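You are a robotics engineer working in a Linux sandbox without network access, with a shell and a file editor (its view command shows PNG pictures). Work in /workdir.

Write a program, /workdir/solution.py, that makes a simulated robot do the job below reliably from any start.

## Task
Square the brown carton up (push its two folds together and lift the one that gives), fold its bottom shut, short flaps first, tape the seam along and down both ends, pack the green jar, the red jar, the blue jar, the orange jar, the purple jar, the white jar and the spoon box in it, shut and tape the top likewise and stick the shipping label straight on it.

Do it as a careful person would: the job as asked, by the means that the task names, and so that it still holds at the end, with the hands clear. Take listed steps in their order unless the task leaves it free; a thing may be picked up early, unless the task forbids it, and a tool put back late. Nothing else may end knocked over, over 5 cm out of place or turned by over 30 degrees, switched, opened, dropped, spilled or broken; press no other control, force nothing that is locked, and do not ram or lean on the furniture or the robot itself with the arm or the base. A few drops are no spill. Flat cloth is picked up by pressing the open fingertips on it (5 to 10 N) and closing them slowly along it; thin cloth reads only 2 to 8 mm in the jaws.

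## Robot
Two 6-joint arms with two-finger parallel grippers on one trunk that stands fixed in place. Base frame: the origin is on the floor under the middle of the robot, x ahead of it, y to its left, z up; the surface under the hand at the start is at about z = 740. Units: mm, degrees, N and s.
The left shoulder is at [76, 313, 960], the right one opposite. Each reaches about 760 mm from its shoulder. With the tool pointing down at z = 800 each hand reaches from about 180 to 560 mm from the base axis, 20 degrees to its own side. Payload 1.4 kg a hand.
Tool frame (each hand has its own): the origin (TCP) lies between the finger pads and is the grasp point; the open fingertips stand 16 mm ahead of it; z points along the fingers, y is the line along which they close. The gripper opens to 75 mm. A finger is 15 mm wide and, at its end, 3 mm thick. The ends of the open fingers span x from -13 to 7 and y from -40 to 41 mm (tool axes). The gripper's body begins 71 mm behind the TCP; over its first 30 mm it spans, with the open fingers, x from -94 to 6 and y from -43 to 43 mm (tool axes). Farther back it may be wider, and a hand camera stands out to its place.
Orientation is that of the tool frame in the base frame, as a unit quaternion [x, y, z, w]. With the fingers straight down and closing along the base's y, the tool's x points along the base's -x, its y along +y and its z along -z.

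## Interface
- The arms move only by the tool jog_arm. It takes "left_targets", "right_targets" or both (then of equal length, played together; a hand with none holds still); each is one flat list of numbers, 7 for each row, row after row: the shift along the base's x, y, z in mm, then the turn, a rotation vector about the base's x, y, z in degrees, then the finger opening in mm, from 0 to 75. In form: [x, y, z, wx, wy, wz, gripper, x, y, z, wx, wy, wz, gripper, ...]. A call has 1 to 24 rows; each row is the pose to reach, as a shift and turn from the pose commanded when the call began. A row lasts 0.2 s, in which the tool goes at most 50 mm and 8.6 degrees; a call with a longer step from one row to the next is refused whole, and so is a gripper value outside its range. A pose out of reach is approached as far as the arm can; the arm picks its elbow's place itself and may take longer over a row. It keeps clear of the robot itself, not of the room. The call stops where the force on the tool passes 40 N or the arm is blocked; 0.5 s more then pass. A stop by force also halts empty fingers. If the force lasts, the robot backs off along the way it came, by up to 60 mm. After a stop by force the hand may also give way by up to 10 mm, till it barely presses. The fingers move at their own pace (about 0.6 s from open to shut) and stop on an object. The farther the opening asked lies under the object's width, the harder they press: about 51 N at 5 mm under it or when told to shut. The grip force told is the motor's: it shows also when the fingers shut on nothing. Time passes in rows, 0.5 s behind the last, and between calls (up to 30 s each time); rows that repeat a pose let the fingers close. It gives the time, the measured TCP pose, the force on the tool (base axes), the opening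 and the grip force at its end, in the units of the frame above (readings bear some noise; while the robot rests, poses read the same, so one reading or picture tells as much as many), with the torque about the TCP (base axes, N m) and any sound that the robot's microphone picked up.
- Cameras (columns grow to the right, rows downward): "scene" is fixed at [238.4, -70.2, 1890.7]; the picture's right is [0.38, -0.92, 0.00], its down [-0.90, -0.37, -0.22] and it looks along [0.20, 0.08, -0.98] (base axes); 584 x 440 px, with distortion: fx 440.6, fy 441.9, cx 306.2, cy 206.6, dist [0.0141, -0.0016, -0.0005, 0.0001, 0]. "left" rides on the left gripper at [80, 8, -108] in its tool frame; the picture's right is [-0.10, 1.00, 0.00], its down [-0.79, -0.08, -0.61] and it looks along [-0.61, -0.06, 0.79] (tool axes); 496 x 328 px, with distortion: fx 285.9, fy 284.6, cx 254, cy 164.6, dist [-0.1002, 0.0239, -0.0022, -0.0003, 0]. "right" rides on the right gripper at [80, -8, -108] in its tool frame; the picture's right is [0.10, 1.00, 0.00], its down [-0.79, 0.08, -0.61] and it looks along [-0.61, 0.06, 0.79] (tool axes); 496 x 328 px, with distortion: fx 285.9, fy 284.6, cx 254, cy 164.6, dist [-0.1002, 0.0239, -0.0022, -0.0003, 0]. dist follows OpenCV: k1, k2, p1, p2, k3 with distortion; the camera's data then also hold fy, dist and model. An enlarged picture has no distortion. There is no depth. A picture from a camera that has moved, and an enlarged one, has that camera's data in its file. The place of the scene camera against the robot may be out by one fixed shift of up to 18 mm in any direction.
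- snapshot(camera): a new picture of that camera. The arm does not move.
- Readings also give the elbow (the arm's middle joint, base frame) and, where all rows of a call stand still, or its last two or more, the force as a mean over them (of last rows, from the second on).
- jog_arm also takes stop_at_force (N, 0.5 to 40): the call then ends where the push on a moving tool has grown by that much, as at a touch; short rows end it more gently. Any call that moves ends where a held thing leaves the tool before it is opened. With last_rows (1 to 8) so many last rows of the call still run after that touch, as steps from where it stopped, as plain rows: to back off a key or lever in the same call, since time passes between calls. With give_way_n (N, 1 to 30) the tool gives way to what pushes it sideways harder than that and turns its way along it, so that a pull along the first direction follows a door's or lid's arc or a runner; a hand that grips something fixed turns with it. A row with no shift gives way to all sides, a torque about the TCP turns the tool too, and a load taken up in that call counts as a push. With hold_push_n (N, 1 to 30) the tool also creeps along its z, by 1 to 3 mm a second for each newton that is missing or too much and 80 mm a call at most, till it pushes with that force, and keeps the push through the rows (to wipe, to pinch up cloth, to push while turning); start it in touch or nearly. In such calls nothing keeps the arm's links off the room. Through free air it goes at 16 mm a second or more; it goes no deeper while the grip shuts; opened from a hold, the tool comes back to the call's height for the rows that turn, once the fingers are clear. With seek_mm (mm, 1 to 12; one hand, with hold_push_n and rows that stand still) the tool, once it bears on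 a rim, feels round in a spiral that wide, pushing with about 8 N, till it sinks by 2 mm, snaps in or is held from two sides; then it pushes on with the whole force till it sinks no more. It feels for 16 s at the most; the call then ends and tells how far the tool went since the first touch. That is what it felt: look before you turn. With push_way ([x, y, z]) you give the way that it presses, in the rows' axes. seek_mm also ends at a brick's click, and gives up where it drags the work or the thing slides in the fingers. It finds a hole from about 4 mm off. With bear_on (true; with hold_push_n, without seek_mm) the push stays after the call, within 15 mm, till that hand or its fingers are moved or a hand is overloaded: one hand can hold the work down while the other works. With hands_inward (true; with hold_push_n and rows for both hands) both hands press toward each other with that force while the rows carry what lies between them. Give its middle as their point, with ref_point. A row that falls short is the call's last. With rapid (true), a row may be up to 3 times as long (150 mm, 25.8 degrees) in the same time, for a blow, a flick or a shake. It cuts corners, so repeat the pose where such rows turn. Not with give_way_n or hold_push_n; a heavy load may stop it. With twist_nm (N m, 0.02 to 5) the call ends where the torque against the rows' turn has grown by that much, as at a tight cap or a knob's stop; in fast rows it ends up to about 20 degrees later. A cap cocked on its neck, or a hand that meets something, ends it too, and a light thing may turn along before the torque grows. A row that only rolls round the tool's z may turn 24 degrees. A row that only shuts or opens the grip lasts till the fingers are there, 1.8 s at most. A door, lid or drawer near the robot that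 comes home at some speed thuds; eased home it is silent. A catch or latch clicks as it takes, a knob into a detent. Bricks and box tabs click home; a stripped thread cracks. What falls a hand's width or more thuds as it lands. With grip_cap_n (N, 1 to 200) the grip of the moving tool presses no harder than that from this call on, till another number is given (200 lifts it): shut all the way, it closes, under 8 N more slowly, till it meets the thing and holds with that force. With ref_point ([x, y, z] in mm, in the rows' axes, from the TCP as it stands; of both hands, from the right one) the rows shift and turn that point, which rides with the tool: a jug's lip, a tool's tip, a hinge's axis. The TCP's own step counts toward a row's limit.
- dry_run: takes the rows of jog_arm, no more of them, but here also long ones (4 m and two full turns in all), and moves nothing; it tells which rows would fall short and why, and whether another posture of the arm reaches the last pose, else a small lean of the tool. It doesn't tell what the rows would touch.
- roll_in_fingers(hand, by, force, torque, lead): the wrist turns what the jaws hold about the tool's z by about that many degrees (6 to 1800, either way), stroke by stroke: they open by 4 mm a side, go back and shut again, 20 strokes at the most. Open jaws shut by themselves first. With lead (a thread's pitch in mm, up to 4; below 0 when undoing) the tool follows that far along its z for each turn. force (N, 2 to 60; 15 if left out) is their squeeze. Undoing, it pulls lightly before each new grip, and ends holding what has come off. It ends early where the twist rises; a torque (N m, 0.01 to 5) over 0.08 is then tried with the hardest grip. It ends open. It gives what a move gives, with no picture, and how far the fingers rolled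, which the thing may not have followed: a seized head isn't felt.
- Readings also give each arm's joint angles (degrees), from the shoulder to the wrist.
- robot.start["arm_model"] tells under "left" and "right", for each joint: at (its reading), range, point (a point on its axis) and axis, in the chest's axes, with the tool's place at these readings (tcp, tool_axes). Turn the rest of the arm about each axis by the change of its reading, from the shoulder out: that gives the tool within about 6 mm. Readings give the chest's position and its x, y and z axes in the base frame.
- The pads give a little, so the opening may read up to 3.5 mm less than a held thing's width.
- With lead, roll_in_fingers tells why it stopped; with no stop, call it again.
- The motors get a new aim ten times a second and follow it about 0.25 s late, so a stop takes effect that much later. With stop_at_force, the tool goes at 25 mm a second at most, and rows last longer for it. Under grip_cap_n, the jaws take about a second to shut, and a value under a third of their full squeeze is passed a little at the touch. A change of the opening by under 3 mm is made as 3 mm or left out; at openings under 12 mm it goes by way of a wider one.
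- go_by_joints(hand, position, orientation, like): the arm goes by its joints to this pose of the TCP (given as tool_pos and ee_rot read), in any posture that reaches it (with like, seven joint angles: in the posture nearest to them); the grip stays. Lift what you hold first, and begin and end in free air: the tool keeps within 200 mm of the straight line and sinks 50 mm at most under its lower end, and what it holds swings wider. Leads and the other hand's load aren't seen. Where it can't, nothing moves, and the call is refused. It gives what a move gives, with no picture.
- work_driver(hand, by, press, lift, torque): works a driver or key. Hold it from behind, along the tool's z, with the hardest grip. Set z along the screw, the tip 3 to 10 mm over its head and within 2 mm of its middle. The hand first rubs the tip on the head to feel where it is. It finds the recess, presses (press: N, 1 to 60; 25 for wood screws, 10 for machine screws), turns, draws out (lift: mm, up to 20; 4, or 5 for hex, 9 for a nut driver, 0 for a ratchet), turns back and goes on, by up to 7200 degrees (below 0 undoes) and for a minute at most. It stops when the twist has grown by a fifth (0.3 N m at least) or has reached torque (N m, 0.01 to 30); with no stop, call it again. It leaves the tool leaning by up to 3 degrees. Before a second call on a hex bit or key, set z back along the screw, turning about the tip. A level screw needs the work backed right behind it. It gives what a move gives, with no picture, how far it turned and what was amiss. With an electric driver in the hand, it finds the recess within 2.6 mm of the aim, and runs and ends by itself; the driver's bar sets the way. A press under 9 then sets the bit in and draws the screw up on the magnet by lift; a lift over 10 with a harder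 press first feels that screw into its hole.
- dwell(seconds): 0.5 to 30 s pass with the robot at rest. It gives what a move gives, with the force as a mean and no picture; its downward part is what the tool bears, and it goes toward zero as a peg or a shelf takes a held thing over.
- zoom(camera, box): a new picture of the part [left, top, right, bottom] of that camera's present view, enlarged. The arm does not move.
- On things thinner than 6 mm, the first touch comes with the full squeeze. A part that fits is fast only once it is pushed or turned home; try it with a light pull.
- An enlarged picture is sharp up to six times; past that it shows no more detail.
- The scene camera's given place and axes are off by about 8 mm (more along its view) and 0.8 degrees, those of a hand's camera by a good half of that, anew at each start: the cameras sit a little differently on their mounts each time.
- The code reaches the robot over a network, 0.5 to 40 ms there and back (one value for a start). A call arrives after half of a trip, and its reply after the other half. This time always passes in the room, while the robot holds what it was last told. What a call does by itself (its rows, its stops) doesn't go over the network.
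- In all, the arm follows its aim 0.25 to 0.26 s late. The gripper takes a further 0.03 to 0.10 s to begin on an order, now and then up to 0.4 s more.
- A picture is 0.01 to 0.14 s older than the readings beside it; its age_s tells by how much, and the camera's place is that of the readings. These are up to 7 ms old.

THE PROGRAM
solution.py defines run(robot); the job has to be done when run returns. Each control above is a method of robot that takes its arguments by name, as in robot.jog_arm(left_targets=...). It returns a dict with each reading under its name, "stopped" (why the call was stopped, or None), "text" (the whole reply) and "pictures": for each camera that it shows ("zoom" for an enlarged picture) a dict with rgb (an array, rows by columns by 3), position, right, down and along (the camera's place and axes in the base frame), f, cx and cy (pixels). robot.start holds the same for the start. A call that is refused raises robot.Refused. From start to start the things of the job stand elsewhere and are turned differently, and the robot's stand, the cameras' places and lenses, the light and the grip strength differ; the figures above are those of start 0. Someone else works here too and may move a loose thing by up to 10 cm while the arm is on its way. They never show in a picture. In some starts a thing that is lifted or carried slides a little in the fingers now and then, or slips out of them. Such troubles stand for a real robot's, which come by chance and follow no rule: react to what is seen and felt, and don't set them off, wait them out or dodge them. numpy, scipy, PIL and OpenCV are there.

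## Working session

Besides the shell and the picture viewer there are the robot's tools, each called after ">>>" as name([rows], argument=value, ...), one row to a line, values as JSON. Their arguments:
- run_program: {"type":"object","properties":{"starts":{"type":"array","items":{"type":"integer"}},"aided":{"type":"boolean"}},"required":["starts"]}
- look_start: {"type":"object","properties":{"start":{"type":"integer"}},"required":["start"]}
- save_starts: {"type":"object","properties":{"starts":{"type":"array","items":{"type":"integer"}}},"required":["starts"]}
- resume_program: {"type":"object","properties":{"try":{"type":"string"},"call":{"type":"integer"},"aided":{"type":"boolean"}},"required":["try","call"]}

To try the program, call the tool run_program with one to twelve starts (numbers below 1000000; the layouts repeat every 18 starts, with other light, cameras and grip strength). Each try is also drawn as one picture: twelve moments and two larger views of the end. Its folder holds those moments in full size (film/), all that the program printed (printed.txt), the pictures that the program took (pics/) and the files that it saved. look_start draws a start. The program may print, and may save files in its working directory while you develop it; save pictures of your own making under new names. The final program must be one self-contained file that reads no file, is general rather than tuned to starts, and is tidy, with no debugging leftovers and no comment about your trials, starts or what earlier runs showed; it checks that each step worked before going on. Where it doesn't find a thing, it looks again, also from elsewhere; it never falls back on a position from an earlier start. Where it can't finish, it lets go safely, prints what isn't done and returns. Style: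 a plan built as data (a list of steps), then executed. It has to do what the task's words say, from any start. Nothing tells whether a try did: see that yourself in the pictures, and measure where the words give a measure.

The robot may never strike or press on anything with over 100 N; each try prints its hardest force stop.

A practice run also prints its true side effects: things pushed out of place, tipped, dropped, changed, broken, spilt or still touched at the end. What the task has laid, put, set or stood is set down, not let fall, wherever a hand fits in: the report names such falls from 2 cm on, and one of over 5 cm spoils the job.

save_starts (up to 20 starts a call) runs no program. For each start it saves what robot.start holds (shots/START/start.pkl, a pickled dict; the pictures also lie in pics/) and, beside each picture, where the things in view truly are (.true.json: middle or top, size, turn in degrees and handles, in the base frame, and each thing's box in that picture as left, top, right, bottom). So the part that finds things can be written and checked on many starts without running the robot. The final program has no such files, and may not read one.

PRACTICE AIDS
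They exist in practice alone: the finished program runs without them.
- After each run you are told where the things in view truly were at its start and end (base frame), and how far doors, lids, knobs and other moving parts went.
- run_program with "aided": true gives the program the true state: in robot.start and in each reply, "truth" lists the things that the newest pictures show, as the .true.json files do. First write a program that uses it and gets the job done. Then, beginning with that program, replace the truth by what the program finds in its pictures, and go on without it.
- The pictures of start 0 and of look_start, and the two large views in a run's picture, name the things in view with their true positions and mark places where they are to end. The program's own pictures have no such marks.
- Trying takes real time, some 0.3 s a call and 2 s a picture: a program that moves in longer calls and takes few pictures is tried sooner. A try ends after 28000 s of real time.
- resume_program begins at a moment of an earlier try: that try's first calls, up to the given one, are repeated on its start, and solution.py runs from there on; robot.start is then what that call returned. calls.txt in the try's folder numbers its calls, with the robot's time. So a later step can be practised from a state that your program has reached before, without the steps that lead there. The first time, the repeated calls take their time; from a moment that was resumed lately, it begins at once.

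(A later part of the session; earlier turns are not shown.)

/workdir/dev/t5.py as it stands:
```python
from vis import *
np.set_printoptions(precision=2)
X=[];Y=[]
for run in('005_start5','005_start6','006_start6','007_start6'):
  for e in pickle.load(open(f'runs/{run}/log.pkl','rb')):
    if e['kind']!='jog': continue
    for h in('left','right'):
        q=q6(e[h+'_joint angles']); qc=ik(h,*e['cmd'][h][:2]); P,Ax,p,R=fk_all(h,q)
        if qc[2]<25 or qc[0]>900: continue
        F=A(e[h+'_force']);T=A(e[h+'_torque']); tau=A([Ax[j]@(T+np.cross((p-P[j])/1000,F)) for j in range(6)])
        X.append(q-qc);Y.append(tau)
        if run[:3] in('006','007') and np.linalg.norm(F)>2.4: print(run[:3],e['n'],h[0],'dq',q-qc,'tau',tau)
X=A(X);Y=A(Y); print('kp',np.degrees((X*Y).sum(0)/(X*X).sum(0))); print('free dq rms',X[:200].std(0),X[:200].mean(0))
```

```bash
cd /workdir; cat src/n_tape.py; cat /tmp/t5.py; cat /tmp/t4.py
```

```text
# ---------------------------------------------------------------------------------------------
# The tape gun. Its frame lies in the middle of the handle, x toward the roller, and z is up
# while it lies on the table.
# ---------------------------------------------------------------------------------------------

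GUN_LEVEL, HANDLE_WIDTH = 29, 22
ROLLER = vec(235, -32, 0)
GUN_BALLS = np.array([(x, 0, 0, 17) for x in (-42, -15, 15, 45)]
                     + [(128.7 + 34 * cos(a), 28.3 + 34 * sin(a), z, 21) for a in range(0, 360, 45) for z in (-9, 9)]
                     + [(x, y, z, 10) for x, y in ((80, -15), (150, -22), (195, -25), (222, -15), (235, -32))
                        for z in (-19, 17)])


def gun_solids(gun):
    return [block(gun, (-58, -11, -GUN_LEVEL), (75, 11, 18)), drum(gun @ shift(128.7, 28.3, -GUN_LEVEL), 54, 60),
            block(gun, (150, -45, -GUN_LEVEL), (248, 10, 26))]


def gun_grasp(turned, lean, reach=30):
    """The tool's pose on the handle; `turned` puts the hand's camera on the roller's side."""
    return shift(reach, 0, -19) @ rot(Y, -np.asarray(lean)) @ rot(Z, 180 * turned) @ DOWN @ shift(0, 0, -TIP)


TAPE_GRASP, TURN_GRASP = gun_grasp(1, 20), gun_grasp(0, 0)


# The stations of a strip up one end, along the seam and down the other end: the roller's way along
# the seam and its height over the lid, the handle's elevation, and the push along and upward.
# At the corners the push turns later than the way, or the roller would be caught under them.
TAPE_WAY = np.array([
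    (-151, -40, 92, 0, 0), (-126, -52, 92, 0, 0), (-126, -52, 92, 7, 0), (-126, -45, 92, 7, 2.5),
    (-126, -15, 90, 6.5, 2.5), (-126, -5, 90, 5, 2.5), (-120, 8, 90, 4.5, 2), (-104, 13, 90, 2.5, 0),
    (-98, 12.5, 90, 2, -7), (-55, 12.5, 90, 1.5, -7.5), (-5, 12.5, 88, 1.5, -7.5), (30, 12.5, 72, 1.5, -7.5),
    (65, 12.5, 54, 1.5, -7.5), (98, 12.5, 46, 1.5, -7), (106, 12.5, 45, 2, -5), (124, 4, 43, 2, -3.5),
    (128, -10, 41, 0, -2.5), (126, -12, 40, -7, -2), (126, -52, 40, -7, -2), (134, -52, 66, -4, 0),
    (161, -42, 66, 0, 0), (165, 20, 66, 0, 0)])
STUCK, CLIMBED, TACKED, CROSSED, ROUNDED, DOWN_END, CUT = 2, 7, 10, 12, 16, 18, 19
ON_FIRST_END = -117


def tape_way(seam):
    """The gun's poses and pushes at the stations; `seam` lies on the shut flaps, x the way of travel."""
    way, up, raised, ahead, upward = TAPE_WAY.T
    guns = seam @ shift(way, 0, up) @ rot(Y, 180 - raised) @ rot(X, -90) @ shift(-ROLLER)
    return guns, along(seam, vec(ahead, 0, upward))


def gun_lifts(grasps):
    """Ways down onto the handle for these tool poses."""
    return shift(0, 0, vec(70, 40, 20, 0)) @ grasps


def gun_access(cell, gun, grasp):
    """The merit of taking or laying the gun at this pose with this grasp."""
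    room = gap(carried(gun, GUN_BALLS), cell.solids('table', GUN))
    joint, free = cell.room('right', gun_lifts(gun @ grasp)[None], 50, without=[GUN])
    return float(merit(joint[0], min(free[0], 2 * room)))


def parking_spots(cell, grasps, turns):
    """Where the gun can be laid, turned by one of these angles, so that the hand has these grasps, the best first."""
    c = choices(turn=turns, x=range(-90, 91, 30), y=range(-120, 61, 20))
    spots = cell.gun_home @ shift(c.x, c.y, 0) @ rot(Z, c.turn)
    room = gap(carried(spots[:, 0], GUN_BALLS), cell.solids('table', GUN))
    overhang = np.maximum(0, 50 - cell.inside_table(at(spots[:, 0], (128.7, 28.3, 0))))
    cost = 1 - np.clip(room / 30, 0, 1) + overhang / 20 + (np.hypot(c.x, c.y + 120) / 500 + c.turn / 400).ravel()
    ways = np.concatenate([gun_lifts(spots @ grasp) for grasp in grasps], 1)
    return [spots[option.number, 0]
            for option in cell.options('right', ways, 50, np.where(room > 8, cost, np.inf), without=[GUN])]


def take_gun(cell, grasp):
    gun = cell.poses[GUN]
    cell.travel('right', gun_lifts(gun @ grasp)[0], 50)
    found = gun_search(cell)([take_view(cell, 'right')], gun, 0)
    print('gun check', found.sure, I(place(found.pose) - place(gun)))  #dbg
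    expect(found.sure and norm(place(found.pose - gun)) < 10, 'the tape gun is no longer where it was')
    pick_up(cell, 'right', Load(GUN, gun_lifts(gun @ grasp), 50, grasp, HANDLE_WIDTH, 4.6, vec(120, 12, 0), GUN_BALLS))


def lay_gun(cell, gun):
    way = gun_lifts(gun @ cell.arms['right'].load.grasp)
    cell.travel('right', way[0])
    put_down(cell, 'right', way, 50, way[:1])


def park_gun(cell, suits):
    """Lays the gun on the spot that `suits` most, if possible so that it can be taken both ways round."""
    spots = [*enumerate(parking_spots(cell, (TURN_GRASP, TAPE_GRASP), range(30, 100, 10))[:30]),
             *enumerate(parking_spots(cell, (TURN_GRASP,), range(-10, 30, 10))[:12], 50)]
    spot = best(*((suits(spot) - number / 100, spot) for number, spot in spots))
    print('park', len(spots), I(place(spot)), I(heading(spot)))  #dbg
    take_gun(cell, TURN_GRASP)
    lay_gun(cell, spot)
    find_gun(cell)


def lid(box):
    """The frame in the middle of the shut upper flaps, x along the seam toward the left hand."""
    return box @ rot(Z, 90 * sides_by_hand(box, SHORT_FLAPS)['left']) @ shift(0, 0, LONG_WALL / 2 + CARD)


def lid_solid(seam):
    return block(seam, (-LONG / 2 - CARD, -SHORT / 2 - CARD, -LONG_WALL), (LONG / 2 + CARD, SHORT / 2 + CARD, 0))


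# Fingertips coming down on the lid: their heights and, where each takes one of the long flaps,
# their opening and the force that the flaps need.
DESCENT, SPREAD, FLAP_SPRINGS = vec(75, 38, 25, 12, 0), vec(66, 66, 54, 46, 42), vec(0, 0, 4, 8, 11)


def press_options(cell, hand, seam, spots, opening, others, count=1):
    """The best ways for fingertips to come down on one of these spots of the lid, clear of the other arm's balls."""
    shut = not np.any(opening)
    c = choices(spot=range(len(spots)), spin=range(0, 360, 30 if shut else 180), lean=range(-60, 61, 15),
                tilt=range(-60, 61, 20) if shut else (0,))
    x, y = np.array(spots, float)[c.spot.astype(int)].transpose(2, 0, 1)
    poses = seam @ shift(x, y, DESCENT) @ rot(X, c.tilt) @ rot(Y, c.lean) @ rot(Z, c.spin) @ DOWN @ shift(-1, 0, -TIP)
    kept = []
    for option in cell.options(hand, poses, opening, np.hypot(c.lean, c.tilt) / 150, without=['carton'],
                               touched=[lid_solid(seam)]):
        if len(kept) >= count and option.merit < kept[count - 1].merit:
            break
        apart = arms_apart(others[::2, None], arm_balls(hand, option.way[::4], np.max(opening))).min()
        if apart > 8:
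            kept.append(option._replace(merit=option.merit - max(0, 0.9 - apart / 35)))
            kept.sort(key=lambda option: -option.merit)
    return kept[:count]


def bear_down(cell, hand, option, force, springs=(0, 0, 0, 0, 0)):
    """From the start of a way, comes down on the lid, which resists with the forces `springs`, and stays there."""
    aims = [Aim(pose, opening, -spring * Z) for pose, opening, spring in zip(option.way, option.opening, springs)]
    cell.move(speed=10, **{hand: [*aims, Aim(None, None, -0.8 * force * Z)]})
    cell.press(hand, -Z, force, most=8)
    cell.st('borne', [hand])  #dbg
    expect(norm(at(cell.arms[hand].pose - option.way[-1], TIP * Z)) < 32, f'the {hand} hand slid off the lid')


def let_up(cell, hand, sideways=0 * Z):
    pose = cell.arms[hand].aim
    cell.move(speed=12, **{hand: [Aim(None), Aim(shift(0, 0, 12) @ pose), Aim(shift(sideways + 60 * Z) @ pose)]})


def plan_tape(cell):
    """The merit of taping the box where it stands, and the left hand's two holds."""
    arm, seam = cell.arms['right'], lid(cell.box)
    guns, _ = tape_way(seam)
    poses = guns @ TAPE_GRASP
    balls = np.concatenate([arm_balls('right', poses, HANDLE_WIDTH), carried(guns, GUN_BALLS)], -2)
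    joints = arm.joints_for(poses)
    score = merit(joint_room(joints).min(), min(gap(balls, cell.solids('carton', GUN)).min(),
                                                arm.trunk_room(joints).min()))
    if np.isfinite(score):
        first = press_options(cell, 'left', seam, [(72, 0), (86, 0)], SPREAD, balls[:TACKED + 1])
        second = press_options(cell, 'left', seam, [(x, -55) for x in (-70, -25, 25)], 0,
                               balls[CROSSED:] + vec(0, 0, 0, 12))
        if first and second:
            return weakest(score, first[0].merit, second[0].merit), (first[0], second[0])
    return -np.inf, None


def tape(cell):
    """Runs a strip over the seam with the gun in the right hand, feeling for the box's two ends.

    The left hand holds the flaps shut till the strip does, then the box, and takes up the roller's push.
    """
    left, right, start = cell.arms['left'], cell.arms['right'], cell.box
    first, second = best(plan_tape(cell))
    ahead = along(lid(start), X)
    print('tape', [o.merit.round(2) for o in (first, second)])  #dbg

    def roll(station, end, share=0, speed=8, hold=1):
        seam = lid(cell.box)
        guns, pushes = (part[station + 1:end + 1] for part in tape_way(seam))
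        ways = {'right': [Aim(gun @ TAPE_GRASP, None, push) for gun, push in zip(guns, pushes)]}
        if share:
            ways['left'] = [Aim(None, None, left.force * Z - share * (push @ ahead) * ahead) for push in pushes]
        cell.move(speed=speed, hold=hold, **ways)
        tape_rep(cell, seam, end, 230 * (end in (TACKED, DOWN_END, CUT)))  #dbg
        return at(inv(seam) @ right.pose, right.contact)

    cell.travel('left', first.way[0], first.opening[0])
    expect_unmoved(cell)
    bear_down(cell, 'left', first, 21, FLAP_SPRINGS * (cell.upper != SHUT))
    cell.or_else = [cell.supposed()]
    cell.set_box(upper=SHUT)
    cell.travel('right', tape_way(lid(start))[0][0] @ TAPE_GRASP)
    held_rep(cell, 'right', 'at start')  #dbg
    right.contact, cell.sounds = at(inv(TAPE_GRASP), ROLLER), ''
    slid = roll(-1, STUCK, 0.7, speed=10, hold=4)[0] - ON_FIRST_END
    if abs(slid) > 10:
        cell.set_box(shift(slid * ahead) @ cell.box)
        roll(STUCK - 1, STUCK, 0.7, hold=4)
    roll(STUCK, CLIMBED, 0.7, speed=7)
    cell.catch_up('right', Z)
    expect('rip' in cell.sounds, 'the tape did not stick')
    roll(CLIMBED, TACKED, 0.7)
    cell.or_else = []
    let_up(cell, 'left', 40 * ahead)
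    cell.go_home('left')
    roll(TACKED, CROSSED, speed=9)
    second = second._replace(way=shift(place(cell.box - start)) @ second.way)
    cell.travel('left', second.way[0], 0)
    bear_down(cell, 'left', second, 16)
    for station in (CROSSED, *[ROUNDED - 3] * 4):
        if roll(station, ROUNDED, 0.6)[2] < -3:
            break
        cell.set_box(shift(14 * ahead) @ cell.box)
    cell.catch_up('right', -Z)
    for station in (ROUNDED, DOWN_END - 1, DOWN_END - 1):
        depth = -roll(station, DOWN_END, 0.6)[2]
        roll(DOWN_END, CUT, 0.6)
        if 'snap' in cell.sounds:
            break
        cell.set_box(shift(-4 * ahead) @ cell.box)
    roll(CUT, CUT + 1, 0.6)
    let_up(cell, 'left')
    cell.go_home('left')
    roll(CUT + 1, CUT + 2, speed=15)
    right.contact = TIP * Z
    expect('snap' in cell.sounds, 'the tape was not cut')
    expect(depth > 36, 'the tape did not go down the far end')
    cell.taped.add(cell.bottom_up)


def tape_shows(cell):
    """Whether the last views show a strip that lies on both flaps all along the seam."""
    grid, shown = at(lid(cell.box), vec(np.arange(-100, 101, 10)[:, None], vec(-47, -11, 11, 47), 0)), False
    for view in (cell.scene, *cell.views):
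        brown, clear = view.sample(view.tints(), grid)[..., :2].sum(-1), view.sample(view.clear, grid) > 0.99
        shown = shown | (brown[:, 1:3] - brown[:, ::3] > 0.25) & clear[:, 1:3] & clear[:, ::3]
    print('tape shows', shown.mean(0) * 100)  #dbg
    return shown.mean(0).min() > 0.7


import glob,re
for f in sorted(glob.glob('/workdir/runs/06[89]_*/out.txt')+glob.glob('/workdir/runs/070_*/out.txt')):
    step=0; last=None; prev=None
    for l in open(f):
        if l.startswith('=='): step=int(l.split()[1])
        m=re.search(r"carry \[([-\d ]+)\] \[([-\d]+)\] \{'left': (\d), 'right': (\d)\} (.*)",l)
        if m: last=m; start=prev
        m=re.search(r"box \[([-\d ]+)\] \[([-\d]+)\]",l)
        if m:
            prev=m
            if last and step>=8:
                a=list(map(int,last[1].split())); b=list(map(int,m[1].split())); e=[b[0]-a[0],b[1]-a[1],(int(m[2])-int(last[2])+90)%180-90]
                if int(last[3])%2 or max(map(abs,e))>10: print(f.split('/')[-2],step,'sides',last[3],last[4],'from',start[1],start[2],'to',last[1],last[2],'err',e,re.findall(r'[-\d.]+(?=\))',last[5]))
            last=None
import sys; sys.path.insert(0,'/workdir/dev'); sys.path.insert(0,'/workdir')
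from st import *
import solution as S, numpy as np, glob, builtins
P=builtins.print
f=sorted(glob.glob('/workdir/runs/*_start62/state_18.pkl')+glob.glob('/workdir/runs/*_start26/state_18.pkl'))[-1]; run,s=f.split('/')[-2].split('_start')
d=load(s,18,run); P(I(place(d.box)),heading(d.box),d.upper,I(place(d.poses[GUN])),heading(d.poses[GUN]))
old=d.box
g=on_table(358,-369,58)@shift(-92.7,-17.8,GUN_LEVEL); d.set_thing(GUN,g)
d.set_box(shift(349,-167,place(old)[2])@rot(Z,98))
P('gun access',gun_access(d,g,TURN_GRASP),gun_access(d,g,TAPE_GRASP))
for goal in (moved(d.box,30,60,0),moved(d.box,60,0,0),moved(d.box,0,60,0),moved(d.box,50,100,20)):
    boxes,pinches=carry_way(d,goal); P('goal',plan_carry(d,goal)[0])
    for side in range(4):
        P('  side',side,I(place(hinge(d.box,side))),[(h[0],o,z,round(float(x[0].merit),1)) for h in HANDS for o in (0,-45,45) for z in (0,30) for x in [hug_options(d,h,side,boxes,pinches@shift(along(rot(Z,90*side),o*Y)+z*Z))] if x])
draw([plot(d)])
```

```bash
cd /workdir; cat src/c_motion.py; cat src/b_arm.py
```

```text
# ---------------------------------------------------------------------------------------------
# Moving the arms. Aims are true poses; the errors of the readings and the give of the soft
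# joints under a load or a wanted push are made up for in the commands.
# ---------------------------------------------------------------------------------------------

Aim = namedtuple('Aim', 'pose opening force', defaults=(None, (0, 0, 0)))
Option = namedtuple('Option', 'merit number way opening')
FULL_GRIP = 200
Load = namedtuple('Load', 'name way opening grasp width weight middle balls grip', defaults=(FULL_GRIP,))
NO_LOAD = Load(None, None, 0, np.eye(4), 0, 0, 0 * Z, np.zeros((0, 4)))
GUN, FEEDER, LABEL = 'tape gun', 'label feeder', 'label'
ROWS_PER_CALL, ROW_SHIFT, ROW_TURN = 24, 48, 8.3
GOOD, FAIR = 1.6, 1.0
HOME = vec(-10, -5, 95, 70, 90, 0)
TRUNK_FRONT = 156
TRUNK = [block(np.eye(4), (-200, -490, 780), (TRUNK_FRONT, 490, 856)), drum(shift(-80, 0, 850), 68, 1000)]
MOUNTS = [drum(shift(base - 110 * Z), 56, 162) for base in BASE.values()]


JOINTS, CAMERA, FOOT = slice(0, 6), slice(6, 12), slice(12, 18)
USUAL_ERRORS = np.r_[np.zeros(16), -0.7, 0]


def foot_error(hand, errors):
    return shift(BASE[hand]) @ twist(errors[..., FOOT]) @ shift(-BASE[hand])


def true_pose(hand, joints, errors):
    """Where the tool is at these readings, given the errors of the joints, the camera and the arm's foot."""
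    return foot_error(hand, errors) @ forward(hand, joints + errors[..., JOINTS] + flex(hand, joints))


class Arm:
    """One arm: what it reads, what it was told, and how its readings err."""

    def __init__(self, hand, reply):
        self.hand, self.errors, self.load, self.contact = hand, USUAL_ERRORS, NO_LOAD, TIP * Z
        self.read(reply)
        self.opening, self.mount = 75, inv(self.reading) @ camera_pose(reply['pictures'][hand])
        self.sight = HandView(self, reply['pictures'][hand])
        self.accept()
        self.stopped = False

    def read(self, reply):
        self.joints = np.delete(np.array(reply[self.hand + '_joint angles'], float), 2)
        self.reading = shift(reply[self.hand + '_tool_pos'])
        self.reading[:3, :3] = Rotation.from_quat(reply[self.hand + '_ee_rot']).as_matrix()
        self.width = reply[self.hand + '_width']

    def accept(self):
        """After a stop of either arm the robot takes the measured pose as the commanded one."""
        self.command, self.aim, self.force, self.stopped = self.reading, self.pose, np.zeros(3), True

    @property
    def pose(self):
        rounding = place(self.reading) - place(forward(self.hand, self.joints))
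        return shift(rounding) @ true_pose(self.hand, self.joints, self.errors)

    def joints_for(self, pose):
        return inverse(self.hand, inv(foot_error(self.hand, self.errors)) @ pose) - self.errors[JOINTS]

    def pose_for(self, joints):
        return foot_error(self.hand, self.errors) @ forward(self.hand, joints + self.errors[JOINTS])

    def lead(self, joints, force):
        """How far the command must lead the joints to bear the load and push with this force."""
        frames = link_frames(self.hand, joints)
        tool = frames[5] @ shift(WRIST_TO_TCP)
        torque = (joint_torques(self.hand, frames, at(tool, self.contact), force)
                  + joint_torques(self.hand, frames, at(tool @ inv(self.load.grasp), self.load.middle), self.load.weight * Z))
        return np.degrees(torque / STIFFNESS)

    def command_for(self, pose, force):
        joints = self.joints_for(pose)
        joints = joints - flex(self.hand, joints)
        expect((joints > JOINT_LOW - 2).all() and (joints < JOINT_HIGH + 2).all(), f'the {self.hand} arm cannot reach')
        return forward(self.hand, np.clip(joints + self.lead(joints, force), JOINT_LOW + 0.3, JOINT_HIGH - 0.3))

    def push(self):
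        """The force that the contact point exerts, from how far the joints trail the command."""
        idle = self.lead(self.joints, np.zeros(3))
        trail = inverse(self.hand, self.command) - self.joints - idle
        return np.linalg.lstsq((self.lead(self.joints, np.eye(3)) - idle).T, trail, rcond=None)[0]

    def trunk_room(self, joints):
        """The room from the trunk as the robot itself reckons it, by its readings."""
        return gap(arm_balls(self.hand, forward(self.hand, joints), 75)[..., 3:, :], TRUNK + MOUNTS) - 14

    def balls(self, pose=None, opening=None):
        pose = self.aim if pose is None else pose
        own = arm_balls(self.hand, pose, self.opening if opening is None else opening)
        return np.concatenate([own, carried(pose @ inv(self.load.grasp), self.load.balls)], -2)


class Cell:
    """The robot in its room."""

    def __init__(self, robot):
        self.robot = robot
        self.arms = {hand: Arm(hand, robot.start) for hand in HANDS}
        self.things = {'table': [block(np.eye(4), (-300, -1500, 600), (1500, 1500, TABLE))], 'robot': TRUNK}
        self.flat, self.sleeve, self.opened, self.squeezes = None, None, FLAT_ANGLE, []
        self.box, self.or_else, self.upper, self.lower, self.bottom_up = None, [], UPRIGHT, UPRIGHT, False
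        self.poses, self.packed, self.handled, self.lost, self.taped, self.sounds = {}, {}, set(), set(), set(), ''
        self.gun_home = self.board = self.table = self.scene = self.survey = None
        self.scene_error, self.views, self.doubted, self.mishaps = np.eye(4), [], {}, []

    def call(self, control, **arguments):
        reply = getattr(self.robot, control)(**arguments)
        self.sounds += ' '.join(re.findall('heard.*', reply['text']))
        if 'left_joint angles' in reply:
            for arm in self.arms.values():
                arm.read(reply)
        return reply

    def set_box(self, pose=None, upper=None):
        """Notes where the box is and how its flaps stand; a box that is turned over swaps its two ends."""
        self.box = self.box if pose is None else pose
        self.upper = self.upper if upper is None else tuple(upper)
        if self.box[2, 2] < -0.5:
            self.box, self.upper, self.lower = self.box @ rot(X, 180), self.lower, self.upper
            self.bottom_up = not self.bottom_up
        self.things['carton'] = box_solids(self.box, self.upper, self.lower)

    def set_sleeve(self, base, angle):
        self.sleeve, self.opened, self.things['carton'] = base, angle, sleeve_solids(base, angle)

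    def set_thing(self, name, pose):
        solids = gun_solids(pose) if name == GUN else feeder_solids(pose) if name == FEEDER else item_solids(name, pose)
        self.poses[name], self.things[name] = pose, solids

    def points(self, name):
        return np.vstack([corners(solid) for solid in self.things[name]])

    def inside_table(self, points):
        """How far points lie inside the part of the table that is known: from its edge to the farthest things."""
        return np.minimum(points[..., :2] - self.table[0], self.table[1] - points[..., :2]).min(-1)

    def supposed(self, without=(), box=None, upper=None):
        """A copy to plan with: without some things, or with the box or its flaps set otherwise."""
        cell = copy.copy(self)
        cell.things = {name: solids for name, solids in self.things.items() if name not in without}
        cell.poses, cell.or_else = dict(self.poses), []
        if box is not None or upper is not None:
            cell.set_box(box, upper)
        return cell

    def solids(self, *without):
        return [solid for name, parts in self.things.items() if name not in without for solid in parts]

    def move(self, speed=30, hold=0, stop_at_force=None, grip_cap_n=None, **ways):
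        """Takes each named hand through its aims, in step with the other, at `speed` mm a row.

        Tells whether a touch ended the move; any other stop is trouble.
        """
        ways = {hand: [way] if isinstance(way, Aim) else list(way) for hand, way in ways.items()}
        now = {hand: Aim(self.arms[hand].aim, self.arms[hand].opening, self.arms[hand].force)
               for hand in ways}
        rows = []
        for aims in zip(*ways.values()):
            goal = {hand: Aim(now[hand].pose if aim.pose is None else aim.pose,
                              now[hand].opening if aim.opening is None else aim.opening,
                              np.asarray(aim.force, float)) for hand, aim in zip(ways, aims)}
            count = max(max(norm(place(goal[hand].pose) - place(now[hand].pose)) / speed,
                            norm(turn_between(now[hand].pose, goal[hand].pose)) / min(7.5, speed / 3),
                            norm(goal[hand].force - now[hand].force) / 4, 1) for hand in ways)
            for share in np.linspace(0, 1, int(count + 0.99) + 1)[1:]:
                rows.append({hand: Aim(blend(now[hand].pose, goal[hand].pose, share), goal[hand].opening,
                                       now[hand].force + share * (goal[hand].force - now[hand].force))
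                             for hand in ways})
            now = goal
        return self.play(rows + rows[-1:] * hold, stop_at_force=stop_at_force, grip_cap_n=grip_cap_n)

    def play(self, rows, **options):
        """Sends rows of aims to the robot, adding rows wherever a step would be too long."""
        hands = list(rows[0])
        commands, last = [], {hand: self.arms[hand].command for hand in hands}
        for row in rows:
            goal = {hand: self.arms[hand].command_for(aim.pose, aim.force) for hand, aim in row.items()}
            count = max(max(norm(place(goal[hand]) - place(last[hand])) / ROW_SHIFT,
                            norm(turn_between(last[hand], goal[hand])) / ROW_TURN) for hand in hands)
            commands += [(row, {hand: blend(last[hand], goal[hand], share) for hand in hands})
                         for share in np.linspace(0, 1, int(count) + 2)[1:]]
            last = goal
        options = {name: value for name, value in options.items() if value}
        for first in range(0, len(commands), ROWS_PER_CALL):
            part = commands[first:first + ROWS_PER_CALL]
            for hand in hands:
                start = self.arms[hand].command
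                options[hand + '_targets'] = [
                    float(number) for row, poses in part for number in
                    (*place(poses[hand] - start), *turn_between(start, poses[hand]), row[hand].opening)]
            reply = self.call('jog_arm', **options)
            row, poses = part[-1]
            for hand in hands:
                arm = self.arms[hand]
                (arm.aim, arm.opening, arm.force), arm.command = row[hand], poses[hand]
            if reply['stopped'] or re.search('commanded pose is now|out of reach', reply['text']):
                for arm in self.arms.values():
                    arm.accept()
                if 'stop_at_force' in options and not re.search('limit|left the tool', str(reply['stopped'])):
                    return True
                raise Trouble(reply['stopped'] or 'an arm fell short of its aim')
        return False

    def felt(self, hand):
        """The mean force that a resting hand exerts on its surroundings, less what it carries."""
        reply = self.call('dwell', seconds=0.6)
        return -np.array(reply[hand + '_mean force']) - self.arms[hand].load.weight * Z

    def press(self, hand, direction, force, most=20):
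        """Creeps on in this direction until the hand presses with the force; tells how far it went."""
        arm, gone = self.arms[hand], 0
        while gone < most and (missing := force - self.felt(hand) @ direction) > 0:
            step = np.clip(missing / 3, 0.7, 2)
            gone += step
            self.move(**{hand: Aim(shift(step * direction) @ arm.aim, None, arm.force)})
        return gone

    def catch_up(self, hand, direction):
        """Where the contact point has been held back from its aim, goes on in this direction till it is there."""
        arm = self.arms[hand]
        goal = at(arm.aim, arm.contact)
        for _ in range(3):
            behind = (goal - at(arm.pose, arm.contact)) @ direction
            print('behind', round(behind, 1), end=' ')  #dbg
            if behind < 6:
                break
            self.move(speed=8, hold=1, **{hand: Aim(shift(min(behind, 10) * direction) @ arm.aim, None, arm.force)})

    def grip(self, hand, opening, force=None):
        """Moves the fingers. A thing that shifts as they meet it may stop the call, which is then made once more."""
        arm = self.arms[hand]
        close = partial(self.move, hold=3, grip_cap_n=force, **{hand: Aim(arm.aim, opening, arm.force)})
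        try:
            close()
        except Trouble:
            close()
        return arm.width

    def room(self, hand, poses, opening, without=(), touched=(), pushed=()):
        """Joint room (degrees) and free room (mm) of ways (n, k, 4, 4) for one hand.

        Things named in `without` are left out. The fingertips may reach the solids in `touched`,
        the whole fingers those in `pushed`.
        """
        arm = self.arms[hand]
        joints = arm.joints_for(poses)
        joint = joint_room(joints).min(-1)
        free, opening = np.full(len(poses), -99.0), np.broadcast_to(opening, poses.shape[:2])
        solids, near = self.solids('table', *without), [*touched, *self.things['table']]
        for part in portions(np.flatnonzero(joint > 3), 400 // poses.shape[1]):
            tools = poses[part]
            body = body_balls(hand, inverse(hand, tools))
            free[part] = np.min([gap(body, [*solids, *near, *pushed]), arm.trunk_room(joints[part]),
                                 gap(carried(tools, finger_balls(opening[part])), solids),
                                 3 * gap(carried(tools, finger_balls(opening[part], 6)), near)], 0).min(-1)
        return joint, free

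    def options(self, hand, poses, opening, cost=0, **scene):
        """The feasible ones of several ways (n, k, 4, 4) for one hand, the best first."""
        merits = merit(*self.room(hand, poses, opening, **scene)) - np.ravel(cost)
        opening = np.broadcast_to(opening, poses.shape[:2])
        return [Option(merits[n], n, poses[n], opening[n]) for n in np.argsort(-merits) if np.isfinite(merits[n])]

    def pair(self, left=None, right=None):
        """The best options for two hands that keep apart, and their merit; a hand with none stands still."""
        options = {hand: given[:40] if given is not None else
                   [Option(2.3, 0, self.arms[hand].aim[None], self.arms[hand].opening)]
                   for hand, given in zip(HANDS, (left, right))}
        balls = {hand: [arm_balls(hand, option.way, option.opening) for option in options[hand]] for hand in HANDS}
        sums = sorted(((weakest(a.merit, b.merit), i, j) for i, a in enumerate(options['left'])
                       for j, b in enumerate(options['right'])), reverse=True)
        record, picks = -np.inf, None
        for total, i, j in sums[:600]:
            if total <= record:
                break
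            apart = arms_apart(balls['left'][i], balls['right'][j]).min()
            if apart > 6 and (score := total - max(0, 0.7 - apart / 35)) > record:
                record, picks = score, {'left': options['left'][i], 'right': options['right'][j]}
        return record, picks

    def choose(self, hand, poses, opening, cost=0, **scene):
        """The best of several ways for one hand, with the other standing still."""
        return best(self.pair(**{hand: self.options(hand, poses, opening, cost, **scene)}))[hand]

    def travel(self, hand, pose, opening=None, without=()):
        """Takes a hand to a pose by a way that keeps clear of everything known, slowly where that is near."""
        arm = self.arms[hand]
        opening = arm.opening if opening is None else opening
        solids, other = self.solids(*without), self.arms[OTHER[hand]].balls()

        def clearance(joints):
            balls = arm.balls(arm.pose_for(joints), max(opening, arm.opening))
            return np.min([gap(balls, solids), arms_apart(balls, other) - 5, arm.trunk_room(joints)], 0)

        ends = np.array([arm.aim, pose])
        raised = shift(0, 0, vec(0, 50, 110, 190))[:, None] @ ends
        backed = ends @ shift(0, 0, vec(-40, -100))[:, None]
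        plain = np.vstack([arm.joints_for(np.concatenate([raised, backed]).reshape(-1, 4, 4)), HOME])
        for wanted, count in ((30, 25), (15, 25), (5, 25), (5, 150)):
            corners = find_way(scatter(plain, count), clearance, wanted)
            if corners is not None:
                break
        expect(corners is not None, f'no free way for the {hand} arm')
        rows = []
        for a, b in zip(corners, corners[1:]):
            joints = np.linspace(a, b, 30)
            poses, pace = arm.pose_for(joints), np.clip(0.8 * clearance(joints), 9, 25 if arm.load.weight else 40)
            spans = np.maximum(norm(np.diff(place(poses), axis=0)) / pace[1:],
                               norm(turn_between(poses[:-1], poses[1:])) / np.minimum(pace[1:] / 3, 7.5))
            times = np.r_[0, np.cumsum(spans + 1e-6)]
            shares = np.interp(np.linspace(0, times[-1], int(times[-1]) + 2)[1:], times, np.linspace(0, 1, 30))
            poses = arm.pose_for(a + (b - a) * np.r_[shares, 1][:, None])
            rows += [{hand: Aim(step, opening, np.zeros(3))} for step in poses]
        self.play(rows)

    def go_home(self, *hands):
        for hand in hands:
            self.arms[hand].contact = TIP * Z
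            self.travel(hand, self.arms[hand].pose_for(HOME))
            if self.arms[hand].stopped:
                self.renew_command(hand)

    def renew_command(self, hand):
        """Gives the command as a whole pose: rows only tell changes, and a stop leaves it in doubt."""
        arm = self.arms[hand]
        before = place(arm.reading - arm.command), turn_between(arm.command, arm.reading)  #dbg
        self.call('go_by_joints', hand=hand, position=place(arm.command).tolist(),
                  orientation=Rotation.from_matrix(arm.command[:3, :3]).as_quat().tolist(),
                  like=np.insert(arm.joints, 2, 0).tolist())
        print('renewed', hand, *before, place(arm.reading - arm.command), turn_between(arm.command, arm.reading))  #dbg
        arm.stopped = False


def scatter(nodes, count):
    """These joint-space nodes, with more of them round the first two and between those and the home posture."""
    middles = np.array([nodes[0], nodes[1], *[(nodes[0] + nodes[1] + HOME) / 3] * 3, (nodes[0] + nodes[1]) / 2])
    spread = np.random.default_rng(0).normal(0, vec(10, 10, 25, 25, 25, 15)[:, None], (count, 6, 6))
    return np.vstack([nodes, *(middles + spread)])


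def find_way(nodes, clearance, wanted):
    """The shortest chain of joint-space nodes from node 0 to node 1 that has enough room.

    Near the two ends, which may lie close to things, the room only has to grow steadily.
    """
    weights, ends = vec(1, 1, 1, 0.5, 0.5, 0.3), nodes[:2]
    at_ends, checked = clearance(ends) - 3, set()

    def roomy(joints):
        from_ends = norm((joints[:, None] - ends) * weights)
        return clearance(joints) >= np.minimum(wanted, (at_ends + from_ends * wanted / 12).min(-1))

    nodes = np.vstack([ends, nodes[2:][(joint_room(nodes[2:]) > 4) & roomy(nodes[2:])]])
    lengths = norm((nodes[:, None] - nodes) * weights)
    costs = 10 + lengths + lengths ** 2 * len(nodes) / 50000
    for _ in range(100 + len(nodes)):
        total, before = sparse.csgraph.dijkstra(costs, indices=1, return_predecessors=True)
        if not np.isfinite(total[0]):
            return None
        chain = [0]
        while chain[-1] != 1:
            chain.append(before[chain[-1]])
        edges = set(zip(chain, chain[1:])) - checked
        blocked = [(a, b) for a, b in edges if not roomy(np.linspace(nodes[a], nodes[b], 5 + int(lengths[a, b] / 1.5))).all()]
        if not blocked:
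            return nodes[chain]
        checked |= edges
        for a, b in blocked:
            costs[a, b] = costs[b, a] = np.inf
    return None


def merit(joint, free):
    """How good a way with this joint room and free room is; about 2 where both are ample."""
    score = np.interp(joint, (3, 6, 12), (-0.5, 0.5, 1)) + np.minimum(free / 15, 1)
    score = score + (np.minimum(joint, 30) + np.minimum(free, 40)) / 300
    return np.where((joint > 3) & (free > 0), score, -np.inf)


def varied(spots, costs):
    """Gives poses with their costs, the cheapest first, but turning away from those already given."""
    order = costs.copy()
    for _ in spots:
        number = np.argmin(order)
        yield spots[number], costs[number]
        apart = norm(place(spots - spots[number])) + 3 * norm(turn_between(spots, spots[number]))
        order += np.where(apart < 1, np.inf, 0.4 * np.exp(-(apart / 45) ** 2))


def weakest(*merits):
    """The merit of several ways that are all needed."""
    return (min(merits) + sum(merits) / len(merits)) / 2


def top(scored):
    """The (merit, plan) pair with the highest merit."""
    return max(scored, key=lambda entry: entry[0], default=(-np.inf, None))


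def best(*scored):
    score, plan = top(scored)
    expect(np.isfinite(score), 'there is no room for the hands', NoRoom)
    return plan

# ---------------------------------------------------------------------------------------------
# The arms: kinematics and shape
# ---------------------------------------------------------------------------------------------

HANDS = ('left', 'right')
OTHER = {'left': 'right', 'right': 'left'}
SIDE = {'left': -1, 'right': 1}
BASE = {hand: vec(60, -300 * side, 960) for hand, side in SIDE.items()}
JOINT_LOW = vec(-148, -88, 2, -88, 2, -118)
JOINT_HIGH = vec(173, 118, 175, 88, 178, 118)
STIFFNESS = vec(300, 330, 250, 12, 12, 10) * 1000
UPPER_ARM, FOREARM, WRIST, WRIST_TO_TCP = 264, vec(-60, 0, 245), 74, vec(44, 0, 166.3)
LINK_WEIGHTS = ((1, 14.4, (0, 0, 132)), (2, 9.6, (-30, 0, 122)), (3, 4.6, (0, 0, 37)),
                (4, 3.9, (0, 0, 20)), (5, 6.9, (5, 0, 80)))
FLEX_PER_NM = vec(0, 0.05, 0.02, 0.3, 0.3, 0)
PLAY = vec(0, 0.1, 0, 0.1, 0.1, 0.2)
TIP = 16
FINGER_PROFILE = ((1.5, 3, -6), (12, 5.6, -15), (23, 8, -25), (36, 12.5, -36), (48, 17, -47),
                  (60, 21, -66), (71, 24, -93))


def joint_axes(hand):
    side = SIDE[hand]
    return np.array([side * Z, Y, Y, Y, side * X, side * Z])


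def link_frames(hand, joints):
    """The frames of the six links, each with its origin on its joint."""
    angles = np.moveaxis(joints - vec(0, 0, 0, 0, 90, 0), -1, 0)
    offsets = (BASE[hand], 20 * X, UPPER_ARM * Z, FOREARM, WRIST * Z, 0 * Z)
    frames, frame = [], np.eye(4)
    for offset, axis, angle in zip(offsets, joint_axes(hand), angles):
        frame = frame @ shift(offset) @ rot(axis, angle)
        frames.append(frame)
    return frames


def forward(hand, joints):
    return link_frames(hand, joints)[5] @ shift(WRIST_TO_TCP)


def inverse(hand, pose):
    """The joint angles for a pose; the elbow angle is negative where it is too far away."""
    wrist = at(pose, -WRIST_TO_TCP) - BASE[hand]
    swing = atan2(wrist[..., 1], wrist[..., 0])
    local = rot(Z, -swing) @ pose
    lean = np.degrees(np.arcsin(np.clip(-local[..., 1, 2], -1, 1)))
    slope = wrap(atan2(local[..., 0, 2], local[..., 2, 2]) - 120) + 120
    roll = heading(rot(X, -lean) @ rot(Y, -slope) @ local)
    out = np.hypot(wrist[..., 0], wrist[..., 1]) - 20 - WRIST * sin(slope)
    up = wrist[..., 2] - WRIST * cos(slope)
    lower, crank = norm(FOREARM), atan2(-FOREARM[0], FOREARM[2])
    cosine = (out ** 2 + up ** 2 - UPPER_ARM ** 2 - lower ** 2) / (2 * UPPER_ARM * lower)
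    bend = np.degrees(np.arccos(np.clip(cosine, -1, 1)))
    shoulder = atan2(out, up) - atan2(lower * sin(bend), UPPER_ARM + lower * cos(bend))
    elbow = np.where(cosine < 1, bend + crank, -100 * cosine)
    side = SIDE[hand]
    return vec(side * swing, shoulder, elbow, slope - shoulder - elbow, 90 + side * lean, side * roll)


def joint_room(joints):
    """Degrees left before the nearest joint limit; a nearly straight elbow counts as one."""
    room = np.minimum(joints - JOINT_LOW, JOINT_HIGH - joints)
    return np.minimum(room.min(-1), (joints[..., 2] - 22) / 2)


def joint_torques(hand, frames, point, force, link=5):
    """What a force at a point of this link does to each joint, in N mm."""
    torques = [(along(frame, axis) * np.cross(point - place(frame), force)).sum(-1) * (n <= link)
               for n, (frame, axis) in enumerate(zip(frames, joint_axes(hand)))]
    return vec(*torques)


def flex(hand, joints):
    """How far the arm's own weight bends the joints beyond their readings."""
    frames = link_frames(hand, joints)
    torque = sum(joint_torques(hand, frames, at(frames[link], middle), -weight * Z, link)
                 for link, weight, middle in LINK_WEIGHTS) / 1000
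    return FLEX_PER_NM * torque + PLAY * np.tanh(torque / 0.1)


def finger_shape():
    """Balls that fill one finger, its inner face at y = 0; the first two are its tip."""
    return np.array([(x, thick / 2, TIP - depth, thick / 2)
                     for depth, thick, back in FINGER_PROFILE
                     for x in np.linspace(7 - thick / 2, back + thick / 2, 2 + int(depth ** 0.5 / 2.4))])


def finger_edges():
    """Points along the four edges of one finger."""
    depths, thick, back = np.array(FINGER_PROFILE).T
    return np.array([(x, y, TIP - depth) for depth in range(0, 72, 4)
                     for x in (7, np.interp(depth, depths, back)) for y in (0, np.interp(depth, depths, thick))])


FINGER, FINGER_EDGES = finger_shape(), finger_edges()
HAND_BODY = np.array(
    [(x, y, -80, 14) for x in (-81, -56, -31, -6) for y in (-29, 0, 29)]
    + [(x, y, z, 2) for x in (-93, 6) for y in (-41, 41) for z in (-72, -90)]
    + [(-44, 0, z, 29) for z in (-110, -145, -180)] + [(-85, 0, -104, 14)]
    + [(x, 0, -127, 8) for x in (0, 20, 40, 60)] + [(90, 0, -125, 24)], float)
LINK_SHAPES = {1: np.array([(0, 0, z, 42) for z in (90, 180, 264)], float),
               2: np.array([(-60, 0, z, 42) for z in (10, 70, 130, 190, 245)], float),
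               3: np.array([(-40, 0, 30, 38), (-65, 0, 74, 40)], float)}
LINK_MARGIN = 26


def finger_balls(opening, first=0):
    """Both fingers in the tool frame, from ball number `first` on."""
    one = FINGER[first:] + np.asarray(opening, float)[..., None, None] * vec(0, 0.5, 0, 0)
    return np.concatenate([one, one * vec(1, -1, 1, 1)], -2)


def body_balls(hand, joints):
    """The arm and the hand without its fingers."""
    frames = link_frames(hand, joints)
    parts = [carried(frames[link], shape) for link, shape in LINK_SHAPES.items()]
    return np.concatenate(parts + [carried(frames[5] @ shift(WRIST_TO_TCP), HAND_BODY)], -2)


def arm_balls(hand, pose, opening):
    fingers = carried(pose, finger_balls(opening))
    return np.concatenate([body_balls(hand, inverse(hand, pose)), fingers], -2)


def arms_apart(a, b):
    """The room between the balls of two arms; the robot itself keeps a margin round their links."""
    links = sum(map(len, LINK_SHAPES.values()))
    to_links = np.minimum(gap_between(a[..., :links, :], b), gap_between(a, b[..., :links, :]))
    return np.minimum(gap_between(a, b), to_links - LINK_MARGIN)
```

```bash
cd /workdir; python3 /tmp/t5.py; grep -n -A14 "^== 18" runs/068_start56/out.txt | cut -c1-330 | head -30
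```

```text
068_start56 18 sides 3 1 from 382 38 789 108 to 460 20 789 146 err [-110, -21, -43] ['1.38', '1.34']
068_start56 18 sides 3 1 from 436 54 789 129 to 480 0 789 154 err [-3, 5, 0] ['2.15', '2.16']
068_start59 18 sides 3 1 from 439 -38 789 121 to 460 -80 789 146 err [-2, 2, -2] ['2.11', '2.18']
068_start61 18 sides 3 1 from 393 -23 789 110 to 380 -80 789 162 err [0, 4, -3] ['1.82', '1.71']
068_start61 18 sides 3 1 from 380 -76 789 159 to 380 -80 789 162 err [0, 4, -2] ['2.22', '2.17']
068_start61 18 sides 3 1 from 380 -76 789 160 to 380 -80 789 162 err [0, 4, -1] ['2.22', '2.17']
068_start62 18 sides 3 1 from 393 -42 789 108 to 440 -40 789 146 err [-3, 2, 0] ['1.24', '1.56']
068_start66 18 sides 3 1 from 396 -43 789 109 to 420 -40 789 146 err [-97, -128, -46] ['1.88', '1.85']
068_start66 18 sides 3 1 from 358 -6 789 113 to 420 -40 789 146 err [-2, 2, 0] ['2.13', '2.05']
068_start71 18 sides 3 1 from 398 0 789 107 to 460 20 789 154 err [-64, -66, -47] ['0.91', '1.15']
068_start71 18 sides 3 1 from 396 -46 789 107 to 460 20 789 154 err [-65, -159, -54] ['1.78', '1.26']
068_start71 18 sides 3 1 from 454 35 789 120 to 440 -60 789 146 err [-4, 14, -8] ['1.73', '2.15']
069_start75 18 sides 3 1 from 420 98 789 125 to 460 0 789 154 err [-2, 4, 0] ['2.14', '2.13']
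069_start75 19 sides 3 1 from 462 4 789 154 to 440 80 789 126 err [6, 1, 3] ['2.13', '2.0']
069_start76 18 sides 3 1 from 417 -40 789 110 to 440 -40 789 138 err [0, 6, -3] ['1.54', '2.16']
069_start76 18 sides 3 1 from 440 -34 789 135 to 440 -40 789 138 err [0, 4, -1] ['2.17', '2.2']
069_start82 18 sides 3 1 from 440 98 789 130 to 440 60 789 154 err [-1, 7, -3] ['2.14', '2.15']
069_start82 18 sides 3 1 from 439 67 789 151 to 440 60 789 154 err [2, 2, -1] ['2.21', '2.17']
069_start87 18 sides 3 1 from 462 -122 789 127 to 460 -80 789 146 err [4, 0, 0] ['1.8', '2.21']
069_start87 19 sides 3 1 from 464 -80 789 146 to 460 20 789 118 err [4, -2, 2] ['1.64', '2.16']
069_start88 18 sides 3 1 from 504 -17 789 135 to 500 -80 789 146 err [-1, 2, -1] ['2.13', '2.22']
069_start88 19 sides 3 1 from 500 -78 789 145 to 480 -40 789 118 err [8, -4, 6] ['1.41', '2.21']
070_start101 18 sides 3 1 from 458 -40 789 135 to 480 0 789 146 err [-1, 0, 2] ['2.17', '2.15']
070_start101 20 sides 3 1 from 479 0 789 148 to 400 120 789 114 err [6, -2, 2] ['1.76', '1.73']
070_start104 18 sides 3 1 from 498 18 789 121 to 500 0 789 146 err [1, 2, 0] ['1.29', '2.23']
070_start104 19 sides 3 1 from 500 1 789 146 to 500 20 789 134 err [4, -5, 7] ['2.13', '2.22']
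070_start104 19 sides 3 1 from 504 15 789 141 to 500 20 789 134 err [5, -4, 7] ['2.13', '2.23']
070_start105 18 sides 3 1 from 458 -118 789 128 to 460 -80 789 146 err [0, 0, 0] ['2.11', '2.21']
070_start93 18 sides 3 1 from 420 78 789 128 to 420 40 789 154 err [-2, 2, 0] ['2.15', '2.14']
070_start99 18 sides 3 1 from 378 98 789 116 to 420 60 789 162 err [-48, 20, -56] ['2.12', '1.77']
070_start99 18 sides 3 1 from 413 98 789 132 to 420 60 789 162 err [1, 3, -2] ['2.17', '2.17']
248:== 18 tape the top [call 964 t=1894 real 1994 cpu 242 mem 285]
249-stand -inf 0.91
250-carry [460 20 789] [146] {'left': 3, 'right': 1} [np.float64(1.38), np.float64(1.34)]
251-strayed 0 [971] carried |L p[469 66 801] e[-38 -20 6] F[-0.1  0.5  0.2] w0 |R p[446 -11 834] e[33 35 41] F[ 2.4  2.9 -4.9] w0
252-     lw=92 rw=92 bbf=90 lbf=90 rbf=90 fbf=90 btf=52 ltf=89 rtf=90 ftf=21 [441 54 787] y-71 t90
253-[973] carried |L p[469 66 801] e[-38 -20 6] F[-0.1  0.5  0.2] w0 |R p[446 -11 834] e[33 35 41] F[ 2.4  2.9 -4.9] w0
254-     lw=92 rw=92 bbf=90 lbf=90 rbf=90 fbf=90 btf=52 ltf=89 rtf=90 ftf=21 [441 54 787] y-71 t90
255-<box 0.57 skew 2><box 0.55 skew 3>seen [92 50 92 36]   box [350 -1 789] [103] err [-2 -1 -2] yaw -0.1     lw=92 rw=92 bbf=90? lbf=90? rbf=90? fbf=90? btf=52? ltf=89 rtf=88 ftf=36? [422 13 787] y-77 t90
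256-stand -inf -inf
257-stand -inf 1.95
258-carry [440 60 789] [129] {'left': 0, 'right': 2} [np.float64(2.21), np.float64(1.92)]
259-strayed 0 [999] carried |L p[367 146 795] e[-1 -5 3] F[ 6.8 -5.2  1.4] w0 |R p[505 -28 795] e[-9 2 2] F[-6.   9.4 -0.9] w0
260-     lw=92 rw=92 bbf=90 lbf=90 rbf=90 fbf=90 btf=52 ltf=89 rtf=88 ftf=36? [496 100 787] y-52 t90
261-[1001] carried |L p[367 146 795] e[-1 -5 3] F[ 6.8 -5.2  1.4] w0 |R p[505 -28 795] e[-9 2 2] F[-6.   9.4 -0.9] w0
262-     lw=92 rw=92 bbf=90 lbf=90 rbf=90 fbf=90 btf=52 ltf=89 rtf=88 ftf=36? [496 100 787] y-52 t90
```

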